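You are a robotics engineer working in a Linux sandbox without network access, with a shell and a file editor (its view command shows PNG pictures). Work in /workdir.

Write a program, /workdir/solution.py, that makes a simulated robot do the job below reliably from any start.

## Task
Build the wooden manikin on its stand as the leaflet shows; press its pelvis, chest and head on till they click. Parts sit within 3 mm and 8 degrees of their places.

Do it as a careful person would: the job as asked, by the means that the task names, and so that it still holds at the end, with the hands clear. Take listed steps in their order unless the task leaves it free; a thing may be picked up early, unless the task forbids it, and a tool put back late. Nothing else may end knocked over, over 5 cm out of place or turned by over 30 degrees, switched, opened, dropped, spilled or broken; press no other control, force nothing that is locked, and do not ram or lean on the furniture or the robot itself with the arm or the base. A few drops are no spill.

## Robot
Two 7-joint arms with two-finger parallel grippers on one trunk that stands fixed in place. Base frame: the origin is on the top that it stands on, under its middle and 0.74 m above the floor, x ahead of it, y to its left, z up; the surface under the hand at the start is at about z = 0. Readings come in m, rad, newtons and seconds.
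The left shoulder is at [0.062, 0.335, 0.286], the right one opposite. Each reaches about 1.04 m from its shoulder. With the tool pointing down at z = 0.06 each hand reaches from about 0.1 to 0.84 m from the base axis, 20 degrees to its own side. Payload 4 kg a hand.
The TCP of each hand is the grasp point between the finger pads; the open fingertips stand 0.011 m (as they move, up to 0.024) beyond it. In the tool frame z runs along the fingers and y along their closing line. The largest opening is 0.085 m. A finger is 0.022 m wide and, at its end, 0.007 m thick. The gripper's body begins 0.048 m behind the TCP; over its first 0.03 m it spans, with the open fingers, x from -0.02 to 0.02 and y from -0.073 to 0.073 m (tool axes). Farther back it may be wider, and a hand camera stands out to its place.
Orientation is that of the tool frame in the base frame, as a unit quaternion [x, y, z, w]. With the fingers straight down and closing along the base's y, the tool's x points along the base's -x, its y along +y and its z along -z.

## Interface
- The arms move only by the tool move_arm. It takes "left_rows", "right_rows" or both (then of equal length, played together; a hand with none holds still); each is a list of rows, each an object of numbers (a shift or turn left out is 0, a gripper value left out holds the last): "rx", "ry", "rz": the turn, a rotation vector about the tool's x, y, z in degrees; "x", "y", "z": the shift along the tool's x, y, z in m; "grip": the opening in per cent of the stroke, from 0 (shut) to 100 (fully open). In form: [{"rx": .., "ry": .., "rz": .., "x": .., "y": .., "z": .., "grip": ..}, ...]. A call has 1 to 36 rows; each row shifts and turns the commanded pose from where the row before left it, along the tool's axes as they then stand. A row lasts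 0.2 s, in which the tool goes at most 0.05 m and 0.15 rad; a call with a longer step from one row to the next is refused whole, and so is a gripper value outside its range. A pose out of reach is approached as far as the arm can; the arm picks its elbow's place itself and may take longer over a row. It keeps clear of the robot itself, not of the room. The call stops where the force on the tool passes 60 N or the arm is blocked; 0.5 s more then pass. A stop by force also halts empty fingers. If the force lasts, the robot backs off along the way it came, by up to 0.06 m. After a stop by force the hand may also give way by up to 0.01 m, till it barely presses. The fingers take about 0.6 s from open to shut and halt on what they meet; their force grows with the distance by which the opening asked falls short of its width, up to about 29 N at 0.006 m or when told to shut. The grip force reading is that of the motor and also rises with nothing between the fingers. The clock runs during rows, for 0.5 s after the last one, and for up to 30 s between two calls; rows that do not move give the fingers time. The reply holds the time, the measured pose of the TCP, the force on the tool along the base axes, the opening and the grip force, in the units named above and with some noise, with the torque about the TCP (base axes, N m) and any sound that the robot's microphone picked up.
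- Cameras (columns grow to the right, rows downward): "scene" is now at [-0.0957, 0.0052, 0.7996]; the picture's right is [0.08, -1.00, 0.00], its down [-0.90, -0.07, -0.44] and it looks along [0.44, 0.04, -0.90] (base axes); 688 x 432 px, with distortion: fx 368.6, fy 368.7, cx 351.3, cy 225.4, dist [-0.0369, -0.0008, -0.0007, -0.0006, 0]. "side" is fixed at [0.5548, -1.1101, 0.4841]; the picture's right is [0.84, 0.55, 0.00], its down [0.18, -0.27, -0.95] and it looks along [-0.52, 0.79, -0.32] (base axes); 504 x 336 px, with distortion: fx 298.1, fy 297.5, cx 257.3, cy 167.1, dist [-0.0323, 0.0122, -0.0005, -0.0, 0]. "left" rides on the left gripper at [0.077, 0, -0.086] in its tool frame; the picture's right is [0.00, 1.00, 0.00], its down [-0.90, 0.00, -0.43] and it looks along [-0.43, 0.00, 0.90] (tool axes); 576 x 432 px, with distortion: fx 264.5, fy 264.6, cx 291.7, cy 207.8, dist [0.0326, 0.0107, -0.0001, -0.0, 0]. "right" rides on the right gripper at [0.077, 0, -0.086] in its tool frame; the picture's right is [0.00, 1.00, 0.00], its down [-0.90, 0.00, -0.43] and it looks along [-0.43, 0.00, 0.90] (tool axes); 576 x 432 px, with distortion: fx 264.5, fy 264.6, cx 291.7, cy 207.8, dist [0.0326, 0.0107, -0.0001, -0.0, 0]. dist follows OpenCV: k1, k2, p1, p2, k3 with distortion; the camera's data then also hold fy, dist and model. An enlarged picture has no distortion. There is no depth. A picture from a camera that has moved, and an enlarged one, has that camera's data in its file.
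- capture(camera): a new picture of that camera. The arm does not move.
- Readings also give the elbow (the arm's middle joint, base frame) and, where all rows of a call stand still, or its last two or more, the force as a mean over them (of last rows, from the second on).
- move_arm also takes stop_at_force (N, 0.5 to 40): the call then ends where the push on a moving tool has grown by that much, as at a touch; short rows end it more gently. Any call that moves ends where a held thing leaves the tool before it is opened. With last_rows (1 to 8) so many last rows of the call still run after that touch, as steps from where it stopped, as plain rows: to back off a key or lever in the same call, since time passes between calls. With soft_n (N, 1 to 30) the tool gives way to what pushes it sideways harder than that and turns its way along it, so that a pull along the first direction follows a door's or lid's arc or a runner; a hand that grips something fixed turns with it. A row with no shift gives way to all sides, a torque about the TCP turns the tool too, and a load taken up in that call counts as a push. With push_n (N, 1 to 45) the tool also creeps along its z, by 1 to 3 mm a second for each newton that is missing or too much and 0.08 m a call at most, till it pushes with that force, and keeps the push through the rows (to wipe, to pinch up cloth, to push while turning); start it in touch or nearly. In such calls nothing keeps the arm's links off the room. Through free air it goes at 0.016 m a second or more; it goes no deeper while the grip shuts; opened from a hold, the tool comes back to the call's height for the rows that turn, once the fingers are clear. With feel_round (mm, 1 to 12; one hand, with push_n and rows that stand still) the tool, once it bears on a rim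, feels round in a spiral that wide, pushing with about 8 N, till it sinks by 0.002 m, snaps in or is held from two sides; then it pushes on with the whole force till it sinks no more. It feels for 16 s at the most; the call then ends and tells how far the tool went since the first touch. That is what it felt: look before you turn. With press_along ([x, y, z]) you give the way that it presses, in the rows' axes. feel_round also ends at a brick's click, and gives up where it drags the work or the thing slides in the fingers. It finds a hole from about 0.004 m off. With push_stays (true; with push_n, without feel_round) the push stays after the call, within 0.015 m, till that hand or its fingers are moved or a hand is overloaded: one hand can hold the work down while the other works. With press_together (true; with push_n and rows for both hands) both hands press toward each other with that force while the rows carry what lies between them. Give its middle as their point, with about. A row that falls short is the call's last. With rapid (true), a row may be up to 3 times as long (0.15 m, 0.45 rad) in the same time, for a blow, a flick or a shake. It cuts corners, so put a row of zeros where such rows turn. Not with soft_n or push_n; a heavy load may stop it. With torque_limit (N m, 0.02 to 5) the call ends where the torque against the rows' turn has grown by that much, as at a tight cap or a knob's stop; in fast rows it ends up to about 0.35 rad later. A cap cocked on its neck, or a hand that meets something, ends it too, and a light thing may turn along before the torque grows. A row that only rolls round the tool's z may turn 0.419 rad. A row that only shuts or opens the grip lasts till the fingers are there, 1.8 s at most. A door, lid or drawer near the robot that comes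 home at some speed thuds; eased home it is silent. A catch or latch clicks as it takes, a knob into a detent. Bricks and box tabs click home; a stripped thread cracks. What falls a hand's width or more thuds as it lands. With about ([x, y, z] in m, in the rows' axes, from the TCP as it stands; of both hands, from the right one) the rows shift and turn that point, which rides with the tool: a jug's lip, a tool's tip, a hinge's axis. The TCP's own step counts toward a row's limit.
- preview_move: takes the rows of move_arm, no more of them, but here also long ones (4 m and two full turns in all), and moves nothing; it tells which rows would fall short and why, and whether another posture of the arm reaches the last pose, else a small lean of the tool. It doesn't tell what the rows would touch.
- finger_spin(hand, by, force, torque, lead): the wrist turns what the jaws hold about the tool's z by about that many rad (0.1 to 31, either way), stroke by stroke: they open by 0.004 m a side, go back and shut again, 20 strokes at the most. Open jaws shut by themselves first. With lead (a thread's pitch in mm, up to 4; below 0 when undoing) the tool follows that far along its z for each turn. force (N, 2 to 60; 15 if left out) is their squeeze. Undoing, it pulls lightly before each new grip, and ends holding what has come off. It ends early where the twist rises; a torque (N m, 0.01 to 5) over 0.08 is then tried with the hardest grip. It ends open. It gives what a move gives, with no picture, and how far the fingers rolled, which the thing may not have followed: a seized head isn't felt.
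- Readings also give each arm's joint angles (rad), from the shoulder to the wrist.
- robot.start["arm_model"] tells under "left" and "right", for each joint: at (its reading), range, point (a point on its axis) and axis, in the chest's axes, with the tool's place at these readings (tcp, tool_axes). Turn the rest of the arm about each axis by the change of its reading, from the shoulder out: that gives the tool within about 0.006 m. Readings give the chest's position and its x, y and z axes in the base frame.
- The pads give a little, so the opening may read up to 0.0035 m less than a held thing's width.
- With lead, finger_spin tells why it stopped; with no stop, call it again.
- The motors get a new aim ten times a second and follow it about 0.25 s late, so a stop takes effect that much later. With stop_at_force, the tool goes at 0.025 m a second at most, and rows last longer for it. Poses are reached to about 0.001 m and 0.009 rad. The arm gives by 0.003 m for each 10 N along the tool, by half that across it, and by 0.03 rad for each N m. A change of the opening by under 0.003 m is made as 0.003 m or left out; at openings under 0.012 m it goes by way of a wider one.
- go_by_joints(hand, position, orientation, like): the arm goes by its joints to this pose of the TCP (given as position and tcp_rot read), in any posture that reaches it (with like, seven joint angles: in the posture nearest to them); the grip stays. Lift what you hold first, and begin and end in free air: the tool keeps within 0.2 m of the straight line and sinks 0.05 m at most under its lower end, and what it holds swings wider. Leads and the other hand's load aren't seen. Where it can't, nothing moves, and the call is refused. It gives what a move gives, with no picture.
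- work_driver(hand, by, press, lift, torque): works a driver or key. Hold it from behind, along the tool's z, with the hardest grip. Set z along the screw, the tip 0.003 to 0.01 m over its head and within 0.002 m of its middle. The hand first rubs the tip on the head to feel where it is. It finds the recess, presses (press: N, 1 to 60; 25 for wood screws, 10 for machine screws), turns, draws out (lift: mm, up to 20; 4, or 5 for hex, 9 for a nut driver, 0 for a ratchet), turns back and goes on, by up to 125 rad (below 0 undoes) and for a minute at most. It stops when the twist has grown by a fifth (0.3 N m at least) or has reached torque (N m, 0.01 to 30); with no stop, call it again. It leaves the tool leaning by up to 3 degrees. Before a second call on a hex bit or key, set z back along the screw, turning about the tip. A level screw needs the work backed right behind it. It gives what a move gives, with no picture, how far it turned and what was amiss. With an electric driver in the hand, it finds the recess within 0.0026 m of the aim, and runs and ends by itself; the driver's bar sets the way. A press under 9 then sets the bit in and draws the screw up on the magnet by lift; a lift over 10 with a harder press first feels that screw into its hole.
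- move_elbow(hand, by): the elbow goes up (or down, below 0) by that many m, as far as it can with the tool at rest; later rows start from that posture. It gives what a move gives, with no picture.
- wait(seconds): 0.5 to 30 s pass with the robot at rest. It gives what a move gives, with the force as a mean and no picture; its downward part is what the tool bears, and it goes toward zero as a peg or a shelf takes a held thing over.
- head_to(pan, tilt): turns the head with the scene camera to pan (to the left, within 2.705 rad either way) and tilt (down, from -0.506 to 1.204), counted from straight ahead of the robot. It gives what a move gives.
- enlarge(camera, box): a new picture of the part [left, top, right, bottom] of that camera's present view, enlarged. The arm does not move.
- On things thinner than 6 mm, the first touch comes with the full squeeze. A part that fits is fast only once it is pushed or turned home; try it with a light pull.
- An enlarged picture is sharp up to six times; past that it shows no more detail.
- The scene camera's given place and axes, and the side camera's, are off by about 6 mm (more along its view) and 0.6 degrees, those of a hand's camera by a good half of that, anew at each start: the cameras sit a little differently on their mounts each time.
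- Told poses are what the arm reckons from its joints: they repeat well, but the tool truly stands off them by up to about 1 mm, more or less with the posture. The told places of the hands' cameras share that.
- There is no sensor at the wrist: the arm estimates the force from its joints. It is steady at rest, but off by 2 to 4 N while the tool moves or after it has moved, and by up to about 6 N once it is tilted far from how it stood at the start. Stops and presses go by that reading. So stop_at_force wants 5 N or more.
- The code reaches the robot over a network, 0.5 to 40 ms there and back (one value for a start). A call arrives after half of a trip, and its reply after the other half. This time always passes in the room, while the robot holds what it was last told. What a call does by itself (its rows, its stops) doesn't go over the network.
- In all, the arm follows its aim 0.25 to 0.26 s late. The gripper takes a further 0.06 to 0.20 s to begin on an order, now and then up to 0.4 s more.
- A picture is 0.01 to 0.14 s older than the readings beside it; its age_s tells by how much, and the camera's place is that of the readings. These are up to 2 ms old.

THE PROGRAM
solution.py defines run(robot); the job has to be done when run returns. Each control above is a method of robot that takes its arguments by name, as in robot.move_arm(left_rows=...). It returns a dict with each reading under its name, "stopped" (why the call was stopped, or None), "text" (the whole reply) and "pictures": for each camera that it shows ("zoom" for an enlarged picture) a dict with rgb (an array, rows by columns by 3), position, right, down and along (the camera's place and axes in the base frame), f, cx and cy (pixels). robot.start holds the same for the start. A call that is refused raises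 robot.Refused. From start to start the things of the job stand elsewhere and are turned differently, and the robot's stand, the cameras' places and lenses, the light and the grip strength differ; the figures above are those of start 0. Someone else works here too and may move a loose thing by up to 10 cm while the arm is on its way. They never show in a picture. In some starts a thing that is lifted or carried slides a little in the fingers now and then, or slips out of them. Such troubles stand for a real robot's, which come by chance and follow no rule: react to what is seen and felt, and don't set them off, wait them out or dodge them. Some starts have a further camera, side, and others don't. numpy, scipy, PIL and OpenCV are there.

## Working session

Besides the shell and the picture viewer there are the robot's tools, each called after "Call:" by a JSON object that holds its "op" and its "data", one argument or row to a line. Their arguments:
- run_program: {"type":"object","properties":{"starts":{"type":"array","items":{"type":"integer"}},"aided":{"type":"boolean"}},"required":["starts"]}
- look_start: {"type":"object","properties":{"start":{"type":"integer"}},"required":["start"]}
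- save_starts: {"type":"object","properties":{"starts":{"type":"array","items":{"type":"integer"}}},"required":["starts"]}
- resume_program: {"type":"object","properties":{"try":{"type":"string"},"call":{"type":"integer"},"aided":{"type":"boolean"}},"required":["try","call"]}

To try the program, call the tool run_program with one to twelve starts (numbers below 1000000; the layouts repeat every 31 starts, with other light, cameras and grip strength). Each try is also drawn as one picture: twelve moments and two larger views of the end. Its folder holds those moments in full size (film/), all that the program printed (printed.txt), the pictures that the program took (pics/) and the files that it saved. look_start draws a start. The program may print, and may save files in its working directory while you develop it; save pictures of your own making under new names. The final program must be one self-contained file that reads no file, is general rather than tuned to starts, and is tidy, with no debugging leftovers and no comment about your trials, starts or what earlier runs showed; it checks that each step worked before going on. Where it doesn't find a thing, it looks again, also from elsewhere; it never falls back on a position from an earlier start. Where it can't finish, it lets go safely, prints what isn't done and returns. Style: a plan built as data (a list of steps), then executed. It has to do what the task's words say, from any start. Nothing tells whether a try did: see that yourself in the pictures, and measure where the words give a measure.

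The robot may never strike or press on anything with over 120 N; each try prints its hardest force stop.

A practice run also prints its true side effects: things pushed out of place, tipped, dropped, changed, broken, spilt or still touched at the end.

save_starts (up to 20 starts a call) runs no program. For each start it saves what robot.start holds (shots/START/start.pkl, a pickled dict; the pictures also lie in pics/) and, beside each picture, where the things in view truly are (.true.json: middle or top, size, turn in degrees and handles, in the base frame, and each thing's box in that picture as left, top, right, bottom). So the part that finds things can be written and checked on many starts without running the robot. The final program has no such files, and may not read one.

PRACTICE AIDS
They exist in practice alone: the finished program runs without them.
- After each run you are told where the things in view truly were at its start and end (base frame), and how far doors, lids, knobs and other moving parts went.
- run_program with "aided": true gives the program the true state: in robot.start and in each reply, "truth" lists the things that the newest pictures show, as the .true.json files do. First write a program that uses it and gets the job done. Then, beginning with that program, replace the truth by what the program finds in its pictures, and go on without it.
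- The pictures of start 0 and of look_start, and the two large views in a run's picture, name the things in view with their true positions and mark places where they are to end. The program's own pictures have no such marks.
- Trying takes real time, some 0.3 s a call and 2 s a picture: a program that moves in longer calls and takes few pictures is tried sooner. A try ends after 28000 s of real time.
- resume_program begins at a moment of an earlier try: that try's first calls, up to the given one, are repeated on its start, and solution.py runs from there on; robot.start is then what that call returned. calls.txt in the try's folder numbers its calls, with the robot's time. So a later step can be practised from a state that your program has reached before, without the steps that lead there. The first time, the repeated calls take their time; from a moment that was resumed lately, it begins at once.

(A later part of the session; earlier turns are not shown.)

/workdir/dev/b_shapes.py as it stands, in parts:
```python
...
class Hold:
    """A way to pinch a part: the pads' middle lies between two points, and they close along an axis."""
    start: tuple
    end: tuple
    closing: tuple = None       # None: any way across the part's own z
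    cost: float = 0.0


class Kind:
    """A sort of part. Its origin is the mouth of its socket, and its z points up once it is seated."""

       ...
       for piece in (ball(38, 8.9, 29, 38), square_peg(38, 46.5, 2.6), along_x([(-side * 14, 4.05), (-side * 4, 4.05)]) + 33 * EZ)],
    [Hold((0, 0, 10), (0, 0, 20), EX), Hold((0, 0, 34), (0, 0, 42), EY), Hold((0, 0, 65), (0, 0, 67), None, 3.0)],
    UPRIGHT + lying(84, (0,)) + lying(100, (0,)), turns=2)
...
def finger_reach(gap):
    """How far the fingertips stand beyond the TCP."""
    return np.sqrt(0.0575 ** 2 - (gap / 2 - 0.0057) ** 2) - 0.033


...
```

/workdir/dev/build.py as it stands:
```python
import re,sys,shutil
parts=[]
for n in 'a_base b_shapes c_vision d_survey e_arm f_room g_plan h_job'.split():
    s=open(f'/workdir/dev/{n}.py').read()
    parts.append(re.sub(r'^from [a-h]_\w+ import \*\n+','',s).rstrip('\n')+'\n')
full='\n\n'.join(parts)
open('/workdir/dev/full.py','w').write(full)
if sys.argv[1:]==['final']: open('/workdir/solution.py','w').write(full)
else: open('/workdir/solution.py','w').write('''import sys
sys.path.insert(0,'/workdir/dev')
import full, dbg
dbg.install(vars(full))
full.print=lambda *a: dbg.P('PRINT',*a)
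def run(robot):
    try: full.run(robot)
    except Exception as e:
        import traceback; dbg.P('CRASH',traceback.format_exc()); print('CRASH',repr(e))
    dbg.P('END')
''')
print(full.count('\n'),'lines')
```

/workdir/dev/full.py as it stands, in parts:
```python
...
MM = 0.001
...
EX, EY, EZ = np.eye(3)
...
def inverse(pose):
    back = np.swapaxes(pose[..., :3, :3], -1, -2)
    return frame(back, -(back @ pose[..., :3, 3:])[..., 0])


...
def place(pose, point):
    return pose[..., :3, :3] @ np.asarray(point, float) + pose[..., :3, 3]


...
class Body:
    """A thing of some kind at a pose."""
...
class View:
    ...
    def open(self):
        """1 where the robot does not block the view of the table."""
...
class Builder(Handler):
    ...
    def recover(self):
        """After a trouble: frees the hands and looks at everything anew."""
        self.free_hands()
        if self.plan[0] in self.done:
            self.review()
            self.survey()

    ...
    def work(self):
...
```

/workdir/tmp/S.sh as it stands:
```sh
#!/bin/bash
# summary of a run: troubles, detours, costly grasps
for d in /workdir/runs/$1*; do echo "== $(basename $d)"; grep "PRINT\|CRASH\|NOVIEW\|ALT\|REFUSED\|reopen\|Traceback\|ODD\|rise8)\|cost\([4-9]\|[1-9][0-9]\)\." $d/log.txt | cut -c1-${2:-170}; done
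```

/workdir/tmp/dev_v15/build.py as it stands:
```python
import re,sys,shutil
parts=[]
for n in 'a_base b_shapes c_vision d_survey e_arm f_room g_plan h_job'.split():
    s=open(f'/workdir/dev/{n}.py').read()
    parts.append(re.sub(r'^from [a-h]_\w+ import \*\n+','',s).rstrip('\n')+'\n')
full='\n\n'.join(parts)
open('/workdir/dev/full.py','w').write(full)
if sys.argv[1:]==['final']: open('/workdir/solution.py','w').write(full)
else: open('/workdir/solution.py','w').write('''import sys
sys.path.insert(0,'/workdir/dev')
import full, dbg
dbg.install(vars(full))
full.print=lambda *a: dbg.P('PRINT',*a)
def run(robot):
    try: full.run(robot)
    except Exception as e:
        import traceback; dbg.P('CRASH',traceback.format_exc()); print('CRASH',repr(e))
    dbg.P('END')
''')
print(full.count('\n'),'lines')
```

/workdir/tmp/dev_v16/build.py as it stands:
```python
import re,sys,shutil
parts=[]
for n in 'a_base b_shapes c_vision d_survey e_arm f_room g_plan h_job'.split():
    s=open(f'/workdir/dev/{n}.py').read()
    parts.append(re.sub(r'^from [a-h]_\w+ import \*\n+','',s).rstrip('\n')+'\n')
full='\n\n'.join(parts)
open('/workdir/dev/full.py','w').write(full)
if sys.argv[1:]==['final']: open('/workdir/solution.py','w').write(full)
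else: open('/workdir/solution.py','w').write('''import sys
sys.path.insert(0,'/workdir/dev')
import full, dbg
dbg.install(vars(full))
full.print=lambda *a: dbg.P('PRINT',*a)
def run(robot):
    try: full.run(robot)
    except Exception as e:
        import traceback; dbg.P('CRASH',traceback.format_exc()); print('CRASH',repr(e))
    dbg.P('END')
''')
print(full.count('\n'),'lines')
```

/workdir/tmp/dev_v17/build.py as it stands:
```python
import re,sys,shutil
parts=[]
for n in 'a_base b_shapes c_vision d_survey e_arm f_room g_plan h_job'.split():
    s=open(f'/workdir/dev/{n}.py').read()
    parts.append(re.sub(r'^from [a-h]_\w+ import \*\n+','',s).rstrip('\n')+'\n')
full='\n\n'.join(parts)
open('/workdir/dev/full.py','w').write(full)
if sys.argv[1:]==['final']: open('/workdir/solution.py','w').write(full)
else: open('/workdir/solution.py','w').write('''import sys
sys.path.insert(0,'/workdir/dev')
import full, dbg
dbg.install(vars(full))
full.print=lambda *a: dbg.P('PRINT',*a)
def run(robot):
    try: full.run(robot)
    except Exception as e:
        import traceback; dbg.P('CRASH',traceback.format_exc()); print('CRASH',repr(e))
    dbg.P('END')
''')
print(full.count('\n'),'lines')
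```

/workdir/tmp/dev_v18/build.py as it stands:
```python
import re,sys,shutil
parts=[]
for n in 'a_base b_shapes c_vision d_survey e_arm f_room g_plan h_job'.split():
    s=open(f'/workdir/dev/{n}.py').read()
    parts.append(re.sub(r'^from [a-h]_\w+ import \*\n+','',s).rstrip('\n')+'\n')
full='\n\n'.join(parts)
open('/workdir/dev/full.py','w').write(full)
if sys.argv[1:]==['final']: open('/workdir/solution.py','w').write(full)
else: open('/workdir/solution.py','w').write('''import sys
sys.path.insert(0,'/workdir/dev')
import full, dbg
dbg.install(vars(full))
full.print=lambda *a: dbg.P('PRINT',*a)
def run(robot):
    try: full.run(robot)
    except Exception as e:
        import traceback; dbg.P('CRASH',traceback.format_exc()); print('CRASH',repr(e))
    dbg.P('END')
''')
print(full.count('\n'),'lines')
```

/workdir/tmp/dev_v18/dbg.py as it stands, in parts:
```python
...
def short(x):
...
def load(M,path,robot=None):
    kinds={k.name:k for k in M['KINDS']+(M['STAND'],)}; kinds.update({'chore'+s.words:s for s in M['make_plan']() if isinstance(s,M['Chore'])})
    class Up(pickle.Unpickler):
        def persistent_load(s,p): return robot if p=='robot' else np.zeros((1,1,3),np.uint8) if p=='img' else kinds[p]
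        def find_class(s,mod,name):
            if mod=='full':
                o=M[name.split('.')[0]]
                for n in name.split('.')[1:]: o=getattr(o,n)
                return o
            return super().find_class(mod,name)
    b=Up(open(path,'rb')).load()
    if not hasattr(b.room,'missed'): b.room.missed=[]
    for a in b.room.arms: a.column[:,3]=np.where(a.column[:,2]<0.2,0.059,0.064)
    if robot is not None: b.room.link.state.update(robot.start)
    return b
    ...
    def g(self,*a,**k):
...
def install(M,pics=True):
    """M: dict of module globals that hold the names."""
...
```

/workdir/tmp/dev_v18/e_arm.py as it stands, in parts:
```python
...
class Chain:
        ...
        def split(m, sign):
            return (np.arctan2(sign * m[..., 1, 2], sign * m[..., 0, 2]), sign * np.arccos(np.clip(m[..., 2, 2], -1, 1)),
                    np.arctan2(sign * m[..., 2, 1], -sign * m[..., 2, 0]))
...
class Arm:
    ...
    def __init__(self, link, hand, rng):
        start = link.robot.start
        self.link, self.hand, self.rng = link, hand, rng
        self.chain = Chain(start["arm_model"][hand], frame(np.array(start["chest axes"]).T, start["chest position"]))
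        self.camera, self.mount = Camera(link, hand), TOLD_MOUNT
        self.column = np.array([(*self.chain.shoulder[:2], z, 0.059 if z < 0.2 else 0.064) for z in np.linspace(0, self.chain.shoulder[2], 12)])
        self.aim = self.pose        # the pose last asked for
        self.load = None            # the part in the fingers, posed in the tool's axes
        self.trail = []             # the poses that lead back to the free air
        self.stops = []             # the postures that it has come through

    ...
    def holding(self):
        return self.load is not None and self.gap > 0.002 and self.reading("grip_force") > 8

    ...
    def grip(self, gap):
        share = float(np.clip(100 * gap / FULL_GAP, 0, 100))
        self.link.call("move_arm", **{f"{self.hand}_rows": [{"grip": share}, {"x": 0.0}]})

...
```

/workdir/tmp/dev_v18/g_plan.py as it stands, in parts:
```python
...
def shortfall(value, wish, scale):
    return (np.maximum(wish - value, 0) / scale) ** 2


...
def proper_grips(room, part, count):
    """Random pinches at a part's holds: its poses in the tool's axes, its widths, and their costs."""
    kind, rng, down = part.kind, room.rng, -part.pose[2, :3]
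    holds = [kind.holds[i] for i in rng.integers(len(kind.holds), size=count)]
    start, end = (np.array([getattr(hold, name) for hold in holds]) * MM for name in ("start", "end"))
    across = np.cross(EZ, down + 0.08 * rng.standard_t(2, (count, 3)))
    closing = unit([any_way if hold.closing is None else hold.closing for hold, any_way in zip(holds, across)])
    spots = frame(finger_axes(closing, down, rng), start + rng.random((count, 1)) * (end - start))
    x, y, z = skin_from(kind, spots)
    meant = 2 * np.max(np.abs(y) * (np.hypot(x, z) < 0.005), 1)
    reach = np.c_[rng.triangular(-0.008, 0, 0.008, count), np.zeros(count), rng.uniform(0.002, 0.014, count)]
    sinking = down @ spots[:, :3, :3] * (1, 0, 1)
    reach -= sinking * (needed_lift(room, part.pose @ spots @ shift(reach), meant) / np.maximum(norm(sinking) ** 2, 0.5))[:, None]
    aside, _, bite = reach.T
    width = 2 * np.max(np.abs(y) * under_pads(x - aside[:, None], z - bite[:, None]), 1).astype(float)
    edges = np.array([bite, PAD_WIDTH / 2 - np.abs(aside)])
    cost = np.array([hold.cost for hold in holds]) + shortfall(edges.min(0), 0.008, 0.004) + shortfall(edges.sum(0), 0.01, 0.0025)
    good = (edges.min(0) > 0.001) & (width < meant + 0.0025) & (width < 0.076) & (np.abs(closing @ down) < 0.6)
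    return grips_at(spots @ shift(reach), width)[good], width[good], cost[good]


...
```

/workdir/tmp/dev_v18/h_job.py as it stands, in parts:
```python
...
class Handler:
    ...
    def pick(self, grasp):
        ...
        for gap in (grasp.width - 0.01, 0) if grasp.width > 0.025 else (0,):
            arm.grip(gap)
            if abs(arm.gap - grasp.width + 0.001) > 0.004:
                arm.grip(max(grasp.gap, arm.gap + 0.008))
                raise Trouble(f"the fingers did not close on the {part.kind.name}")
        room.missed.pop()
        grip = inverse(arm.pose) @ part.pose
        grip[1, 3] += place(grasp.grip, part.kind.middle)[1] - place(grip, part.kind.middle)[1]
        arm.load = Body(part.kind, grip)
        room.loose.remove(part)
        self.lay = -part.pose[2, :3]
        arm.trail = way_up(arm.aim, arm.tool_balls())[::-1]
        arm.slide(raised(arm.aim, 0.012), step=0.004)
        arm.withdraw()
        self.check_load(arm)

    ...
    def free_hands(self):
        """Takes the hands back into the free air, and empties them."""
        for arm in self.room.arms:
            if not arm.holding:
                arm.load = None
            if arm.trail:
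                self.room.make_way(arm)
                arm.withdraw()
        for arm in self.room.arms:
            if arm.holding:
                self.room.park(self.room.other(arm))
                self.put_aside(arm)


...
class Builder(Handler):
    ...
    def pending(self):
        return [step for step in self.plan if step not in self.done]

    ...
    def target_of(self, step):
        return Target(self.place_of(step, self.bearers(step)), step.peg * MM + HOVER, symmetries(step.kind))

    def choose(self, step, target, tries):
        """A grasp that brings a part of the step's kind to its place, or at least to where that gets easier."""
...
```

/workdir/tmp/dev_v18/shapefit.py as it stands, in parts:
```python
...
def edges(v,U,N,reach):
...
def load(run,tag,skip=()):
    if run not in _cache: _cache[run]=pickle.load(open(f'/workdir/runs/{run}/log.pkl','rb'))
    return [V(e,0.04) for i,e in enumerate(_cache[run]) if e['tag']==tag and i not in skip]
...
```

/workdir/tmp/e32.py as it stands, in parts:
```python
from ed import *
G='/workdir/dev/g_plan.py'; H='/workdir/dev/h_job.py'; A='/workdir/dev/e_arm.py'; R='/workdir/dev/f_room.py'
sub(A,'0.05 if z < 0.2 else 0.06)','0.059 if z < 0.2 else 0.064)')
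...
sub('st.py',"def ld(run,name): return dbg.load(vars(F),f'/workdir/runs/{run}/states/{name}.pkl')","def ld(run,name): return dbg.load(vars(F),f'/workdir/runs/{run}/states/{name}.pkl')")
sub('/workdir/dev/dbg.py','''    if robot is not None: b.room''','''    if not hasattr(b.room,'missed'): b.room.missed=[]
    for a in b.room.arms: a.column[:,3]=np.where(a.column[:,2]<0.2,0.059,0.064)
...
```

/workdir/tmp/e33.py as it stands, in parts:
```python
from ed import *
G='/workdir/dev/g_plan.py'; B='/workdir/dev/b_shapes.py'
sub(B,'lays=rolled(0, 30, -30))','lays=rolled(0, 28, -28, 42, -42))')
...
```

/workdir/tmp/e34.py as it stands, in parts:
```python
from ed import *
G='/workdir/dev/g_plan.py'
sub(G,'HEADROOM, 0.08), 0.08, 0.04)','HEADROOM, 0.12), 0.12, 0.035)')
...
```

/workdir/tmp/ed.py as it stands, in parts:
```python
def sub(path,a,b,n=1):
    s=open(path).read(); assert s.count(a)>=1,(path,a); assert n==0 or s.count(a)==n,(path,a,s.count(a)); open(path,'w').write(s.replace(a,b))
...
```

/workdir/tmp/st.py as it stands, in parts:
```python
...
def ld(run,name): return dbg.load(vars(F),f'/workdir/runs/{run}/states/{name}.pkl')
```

```bash
cd /workdir/tmp; cat c1.py; cat > e1.py <<'E'
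from ed import *
p='/workdir/dev/b_shapes.py'
sub(p,'''    cost: float = 0.0


class Kind''','''    cost: float = 0.0
    width: float = 0.0          # less than this between the pads, and they bear on a taper that may wedge out


class Kind''')
sub(p,"[Hold((0, 0, 10), (0, 0, 20), EX), Hold((0, 0, 34)","[Hold((0, 0, 16), (0, 0, 21), EX, width=52), Hold((0, 0, 34)")
p='/workdir/dev/g_plan.py'
sub(p,'''    start, end = (np.array([getattr(hold, name) for hold in holds]) * MM for name in ("start", "end"))
''','''    start, end, enough = (np.array([getattr(hold, name) for hold in holds]) * MM for name in ("start", "end", "width"))
''')
sub(p,'''    cost = np.array([hold.cost for hold in holds]) + shortfall(edges.min(0), 0.008, 0.004) + shortfall(edges.sum(0), 0.01, 0.0025)
''','''    cost = shortfall(edges.min(0), 0.008, 0.004) + shortfall(edges.sum(0), 0.01, 0.0025) + shortfall(width, enough, 0.0015)
    cost += [hold.cost for hold in holds]
''')
p='/workdir/dev/e_arm.py'
sub(p,'''        self.load = None            # the part in the fingers, posed in the tool's axes
''','''        self.load = None            # the part in the fingers, posed in the tool's axes,
        self.width = 0.0            # and how wide it is between them
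''')
sub(p,'''self.load is not None and self.gap > 0.002 and''','''self.load is not None and self.gap > 0.6 * self.width and''')
p='/workdir/dev/h_job.py'
sub(p,'''        arm.load = Body(part.kind, grip)
        room.loose.remove''','''        arm.load, arm.width = Body(part.kind, grip), arm.gap
        room.loose.remove''')
sub(p,'''        """Takes the hands back into the free air, and empties them."""
        for arm in self.room.arms:
            if not arm.holding:
                arm.load = None
''','''        """Takes the hands back into the free air, and empties them. Fingers that lost their part may have shut on a peg."""
        for arm in self.room.arms:
            if arm.load is not None and not arm.holding:
                arm.grip(arm.width + 0.005)
                arm.load = None
''')
p='/workdir/dev/dbg.py'
sub(p,"    for a in b.room.arms: a.column","    for a in b.room.arms: a.width=getattr(a,'width',0.005)\n    for a in b.room.arms: a.column")
E
python e1.py; python ../dev/build.py; cat > c2.py <<'E'
from st import *
import glob,re
np.set_printoptions(precision=2,suppress=True,linewidth=200)
for d in sum((sorted(glob.glob(f'/workdir/runs/{r}*')) for r in sys.argv[2:]),[]):
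    m=re.search(r'c(\d+) +put put on the '+sys.argv[1],open(d+'/log.txt').read())
    if not m: continue
    b=ld(d.split('/')[-1],'s'+m[1]); step=b.pending()[0]; t=time.time(); T=b.target_of(step); g=b.choose(step,T,0)
    I=inverse(g.grip); print(d[-11:],dbg.short(g),'tip',place(I,(0,0,finger_reach(g.width)))*1e3,'z',I[:3,2],'%.0fs'%(time.time()-t),flush=True)
E
export OMP_NUM_THREADS=1; (python c2.py chest 027_start19 027_start2[2-6] > /tmp/a.txt 2>&1 & python c2.py chest 027_start2[7-9] 027_start30 026 > /tmp/b.txt 2>&1; wait); cat /tmp/a.txt /tmp/b.txt
```

```text
from st import *
np.set_printoptions(precision=2,suppress=True)
def settle(room,part,pose):
    part.pose=settled(room,part.kind,pose).pose
def sim(b,step,verbose=True):
    o=[]
    for k in range(8):
        T=b.target_of(step); t=time.time()
        try: g=b.choose(step,T,k)
        except Trouble as e: o.append('NONE %.0fs'%(time.time()-t)); return o,None
        o.append('%s%s:%s%.1f/%d w%d'%(g.part.kind.name[:5],'' if g.target is T else '*',g.arm.hand[0],g.cost,np.degrees(lean(g.part.pose@inverse(g.grip))),g.width*1e3)+(' lift%.0f down%s'%(g.target.drop*1e3,-g.target.pose[2,:3]) if g.target is not T else '')+' %.0fs'%(time.time()-t))
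        if g.target is T: return o,g
        settle(b.room,g.part,g.target.pose)
    return o,None
if __name__=='__main__':
  for a in sys.argv[1:]:
    b=ld(*a.split(':')); step=b.pending()[0]
    print(a,[(dbg.short(p),-p.pose[2,:3]) for p in b.room.loose if p.kind is step.kind]); print('   ',' | '.join(sim(b,step)[0]),flush=True)
2345 lines
027_start19 G(right upper arm@[277.34 300.28  20.44] w15.7 gap29.7 cost11.2 z[ 0.27 -0.13 -0.96] rise8) tip [21.84 -0.37  2.26] z [-0.18 -0.26 -0.95] 81s
027_start22 G(left chest@[ 76.94 548.12  16.58] w50.8 gap55.8 cost4.7 z[ 0.28 -0.26 -0.92] rise19) tip [0.   4.76 8.11] z [ 0.    0.87 -0.49] 0s
027_start23 G(left chest@[380.8  295.58  29.66] w51.7 gap56.7 cost4.0 z[-0.22 -0.39 -0.9 ] rise19) tip [0.   3.24 9.19] z [ 0.    0.84 -0.54] 1s
027_start24 G(left chest@[ 366.49 -233.98   29.69] w51.9 gap56.9 cost5.4 z[ 0.06 -0.54 -0.84] rise19) tip [0.   0.32 9.81] z [ 0.    0.77 -0.63] 1s
027_start25 G(left chest@[308.36 184.96  16.49] w50.8 gap55.8 cost3.8 z[-0.34 -0.24 -0.91] rise19) tip [0.   3.95 8.56] z [ 0.    0.86 -0.51] 0s
027_start26 G(left chest@[363.28 169.56  19.55] w51.7 gap56.7 cost5.1 z[-0.46  0.54 -0.7 ] rise19) tip [ 0.    0.97 10.2 ] z [ 0.    0.81 -0.59] 1s
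027_start27 G(left chest@[347.49 262.24  29.31] w60.2 gap65.2 cost5.8 z[-0.1  -0.78 -0.61] rise8) tip [13.3   4.34 41.37] z [-0.55  0.51 -0.66] 6s
027_start28 G(left chest@[393.4 -58.5  25.7] w50.3 gap55.3 cost4.7 z[ 0.06  0.02 -1.  ] rise19) tip [0.   3.61 5.1 ] z [ 0.    0.81 -0.58] 2s
027_start29 G(left chest@[ 330.61 -175.72   29.57] w50.8 gap55.8 cost3.7 z[-0.39 -0.01 -0.92] rise19) tip [0.   5.01 8.35] z [ 0.    0.88 -0.48] 1s
027_start30 G(right chest@[ 91.56 113.17  14.97] w50.8 gap55.8 cost5.3 z[-0.06 -0.11 -0.99] rise8) tip [ 0.    7.84 12.26] z [0.   1.   0.01] 5s
026_start16 G(left chest@[ 241.44 -192.     29.59] w50.8 gap64.8 cost3.5 z[ 0.26  0.15 -0.95] rise19) tip [ 0.    3.71 10.66] z [ 0.    0.92 -0.4 ] 1s
026_start17 G(left chest@[267.85 189.87  15.91] w6.7 gap11.7 cost7.5 z[-0.29 -0.05 -0.96] rise8) tip [-2.13  5.69 70.77] z [-0.35  0.93 -0.13] 6s
026_start18 G(left chest@[ 126.6  -132.98   17.48] w50.3 gap55.3 cost4.5 z[ 0.13 -0.46 -0.88] rise19) tip [ 0.   -0.02  9.1 ] z [ 0.    0.83 -0.55] 1s
026_start20 G(left chest@[368.13 -66.23  18.58] w51.7 gap60.7 cost5.2 z[ 0.18  0.45 -0.87] rise19) tip [ 0.   -0.46 12.05] z [ 0.    0.84 -0.54] 1s
026_start21 G(left chest@[114.23 -69.69  15.23] w59.6 gap73.6 cost8.9 z[-0.57 -0.34 -0.75] rise8) tip [13.75  0.12 43.61] z [-0.58  0.66 -0.48] 8s
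```

```bash
cd /workdir/tmp; cat > e1.py <<'E'
from ed import *
p='/workdir/dev/b_shapes.py'
sub(p,"EX, width=52)","EX, width=50.2)")
p='/workdir/dev/g_plan.py'
sub(p,'''    cost = shortfall(edges.min(0), 0.008, 0.004) + shortfall(edges.sum(0), 0.01, 0.0025) + shortfall(width, enough, 0.0015)
    cost += [hold.cost for hold in holds]
    good = (edges.min(0) > 0.001) & (width < meant + 0.0025) & (width < 0.076) & (np.abs(closing @ down) < 0.6)
''','''    cost = np.array([hold.cost for hold in holds]) + shortfall(edges.min(0), 0.008, 0.004) + shortfall(edges.sum(0), 0.01, 0.0025)
    good = (edges.min(0) > 0.001) & (width > enough) & (width < np.minimum(meant + 0.0025, 0.076)) & (np.abs(closing @ down) < 0.6)
''')
p='/workdir/dev/b_shapes.py'
sub(p,"Hold((0, 0, 16), (0, 0, 21), EX","Hold((0, 0, 15), (0, 0, 20), EX")
E
python e1.py; python ../dev/build.py; export OMP_NUM_THREADS=1; (python c2.py chest 027_start19 027_start2[2-6] > /tmp/a.txt 2>&1 & python c2.py chest 027_start2[7-9] 027_start30 026 > /tmp/b.txt 2>&1; wait); cat /tmp/a.txt /tmp/b.txt
```

```text
2344 lines
027_start19 G(left chest@[157.92 113.38  17.68] w50.8 gap55.8 cost5.5 z[-0.21  0.3  -0.93] rise8) tip [ 0.    7.17 16.27] z [0.   0.87 0.49] 6s
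027_start22 G(left chest@[ 76.94 548.12  16.58] w50.3 gap55.3 cost3.2 z[ 0.29 -0.26 -0.92] rise19) tip [0.   2.8  7.19] z [ 0.    0.87 -0.49] 0s
027_start23 G(left chest@[380.8  295.58  29.66] w50.3 gap55.3 cost3.0 z[-0.22 -0.39 -0.9 ] rise19) tip [0.   0.56 8.31] z [ 0.    0.84 -0.54] 1s
027_start24 G(left chest@[ 366.49 -233.98   29.69] w50.8 gap55.8 cost4.7 z[ 0.06 -0.54 -0.84] rise19) tip [0.   0.32 8.81] z [ 0.    0.77 -0.63] 1s
027_start25 G(left chest@[308.36 184.96  16.49] w50.3 gap55.3 cost2.7 z[-0.34 -0.24 -0.91] rise19) tip [0.   3.95 7.56] z [ 0.    0.86 -0.51] 0s
027_start26 G(left chest@[363.28 169.56  19.55] w50.2 gap55.2 cost4.6 z[-0.46  0.51 -0.72] rise19) tip [0.   2.08 5.69] z [ 0.    0.83 -0.56] 1s
027_start27 G(left chest@[347.49 262.24  29.31] w60.2 gap65.2 cost5.8 z[-0.1  -0.78 -0.61] rise8) tip [13.3   4.34 41.37] z [-0.55  0.51 -0.66] 6s
027_start28 G(left chest@[393.4 -58.5  25.7] w51.7 gap56.7 cost4.8 z[ 0.14  0.02 -0.99] rise19) tip [0.   0.18 9.29] z [ 0.    0.77 -0.64] 2s
027_start29 G(left chest@[ 330.61 -175.72   29.57] w50.3 gap55.3 cost2.6 z[-0.39 -0.01 -0.92] rise19) tip [0.   4.9  7.36] z [ 0.    0.88 -0.48] 0s
027_start30 G(right chest@[ 91.56 113.17  14.97] w50.8 gap55.8 cost3.6 z[-0.05 -0.05 -1.  ] rise8) tip [ 0.    7.85 12.05] z [ 0.    1.   -0.05] 4s
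026_start16 G(left chest@[ 241.44 -192.     29.59] w50.3 gap55.3 cost2.2 z[ 0.28  0.16 -0.95] rise19) tip [0.   4.13 7.41] z [ 0.    0.91 -0.42] 1s
026_start17 G(right chest@[267.85 189.87  15.91] w50.8 gap55.8 cost5.9 z[ 0.05  0.12 -0.99] rise8) tip [ 0.    8.15 12.96] z [ 0.  1. -0.] 5s
026_start18 G(left chest@[ 126.6  -132.98   17.48] w50.3 gap55.3 cost3.0 z[ 0.13 -0.46 -0.88] rise19) tip [ 0.   -0.26  8.13] z [ 0.    0.83 -0.55] 1s
026_start20 G(left chest@[368.13 -66.23  18.58] w50.8 gap59.8 cost4.5 z[ 0.21  0.47 -0.86] rise19) tip [ 0.   -1.04 10.4 ] z [ 0.    0.82 -0.58] 1s
026_start21 G(left chest@[114.23 -69.69  15.23] w50.8 gap59.8 cost5.5 z[ 0.07  0.07 -1.  ] rise8) tip [ 0.    8.28 13.11] z [ 0.    1.   -0.05] 7s
```

```bash
cd /workdir; grep -n "left the tool" runs/027_start22/calls.txt | cut -c1-200; sed -n 765,770p runs/027_start22/calls.txt | cut -c1-160; cat > solution.py <<'X'
import sys
sys.path.insert(0,'/workdir/dev')
import full, dbg
dbg.install(vars(full))
full.print=lambda *a: dbg.P('PRINT',*a)
def run(robot):
    b=dbg.load(vars(full),'/workdir/runs/027_start22/states/t777.pkl',robot)
    for arm in b.room.arms: arm.aim=arm.pose
    b.room.arms[0].width=0.048
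    try:
        b.recover(); b.work()
    except Exception as e:
        import traceback; dbg.P('CRASH',traceback.format_exc()); print('CRASH',repr(e))
    dbg.P('END')
X
```

```text
765 1136.4 s capture
766 1136.4 s capture
767 1137.4 s move_arm
768 1141.9 s go_by_joints
769 1144.5 s go_by_joints
770 1148.2 s go_by_joints
```

Call:
{"op": "resume_program", "data": {
  "try": "027_start22",
  "call": 767
}}

```text
start 22: the program ran to its end; ended at 2029 s after 535 calls; force stops 0; side effects: none; picture: runs/028_start22/film.png
truly, at the start (base frame, m): manikin foot middle [0.377, 0.576, 0.016], turned -25.0 degrees; manikin shin middle [0.065, 0.435, 0.036], turned -127.0 degrees; manikin thigh middle [0.071, 0.692, 0.036], turned 117.0 degrees; manikin foot middle [0.318, 0.246, 0.016], turned 56.0 degrees; manikin shin middle [0.236, 0.405, 0.05], turned -69.0 degrees; manikin thigh middle [0.315, 0.615, 0.036], turned 159.0 degrees; manikin waist middle [0.266, 0.774, 0.023], turned 56.0 degrees; manikin upper arm middle [0.179, 0.931, 0.008], turned -178.0 degrees; manikin forearm middle [0.282, 0.365, 0.052], turned -94.0 degrees; manikin upper arm middle [0.198, 0.297, 0.021], turned -166.0 degrees; manikin forearm middle [0.278, 0.295, 0.052], turned -94.0 degrees; manikin pelvis middle [0.201, 0.785, 0.027], turned 11.0 degrees; manikin chest middle [0.077, 0.55, 0.017], turned -142.0 degrees; manikin head middle [0.082, 0.752, 0.014], turned 123.0 degrees; ball and cone sketch middle [0.36, -0.08, 0.053], turned -90.0 degrees; window mount middle [0.32, -0.08, 0.053], turned -90.0 degrees
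truly, at the end (base frame, m): manikin foot middle [0.191, 0.574, 0.026], turned -90.0 degrees; manikin shin middle [0.2, 0.607, 0.067], turned -146.0 degrees; manikin thigh middle [0.2, 0.607, 0.128], turned 171.0 degrees; manikin foot middle [0.191, 0.607, 0.026], turned -90.0 degrees; manikin shin middle [0.2, 0.574, 0.067], turned -39.0 degrees; manikin thigh middle [0.2, 0.573, 0.128], turned 123.0 degrees; manikin waist middle [0.2, 0.59, 0.198], turned 32.0 degrees; manikin upper arm middle [0.2, 0.655, 0.245], turned 90.0 degrees; manikin forearm middle [0.2, 0.495, 0.281], turned -90.0 degrees; manikin upper arm middle [0.2, 0.525, 0.245], turned -90.0 degrees; manikin forearm middle [0.2, 0.686, 0.281], turned -91.0 degrees; manikin pelvis middle [0.2, 0.59, 0.188], turned 91.0 degrees; manikin chest middle [0.2, 0.59, 0.243], turned -90.0 degrees; manikin head middle [0.2, 0.59, 0.289], turned -13.0 degrees; manikin stand middle [0.2, 0.59, 0.086], turned -90.0 degrees; peg board middle [0.253, 0.799, 0.021], turned -111.0 degrees
```

```bash
cd /workdir; tmp/S.sh 028 150 | grep -v REFUSED; python dev/build.py; ls runs | sed 's/.*start//' | sort -n | uniq | tr '\n' ' '; df -h /workdir | tail -1
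```

```text
== 028_start22
  547 c193      NOVIEW right
  556 c194      NOVIEW right
  565 c195      NOVIEW right
  603 c230   pick G(left upper arm@[197.99 296.58  22.29] w16.1 gap30.1 cost4.6 z[-0.54 -0.1  -0.84] rise8)
  619 c267  PRINT Trouble at 'put on the left upper arm': the fingers did not close on the upper arm.
  653 c304   pick G(left upper arm@[272.62 742.18  22.31] w18.3 gap27.3 cost4.4 z[-0.   -0.08 -1.  ] rise16)
  703 c361   pick G(left upper arm@[178.28 930.24   7.12] w16.0 gap30.0 cost7.9 z[-0.31 -0.12 -0.94] rise16)
  814 c535  PRINT The manikin is built.
2344 lines
0 1 2 3 4 5 6 7 8 9 10 11 12 13 14 16 17 18 19 20 21 22 23 24 25 26 27 28 29 30 44 /dev/vda        252G   12G   70G  15% /
```

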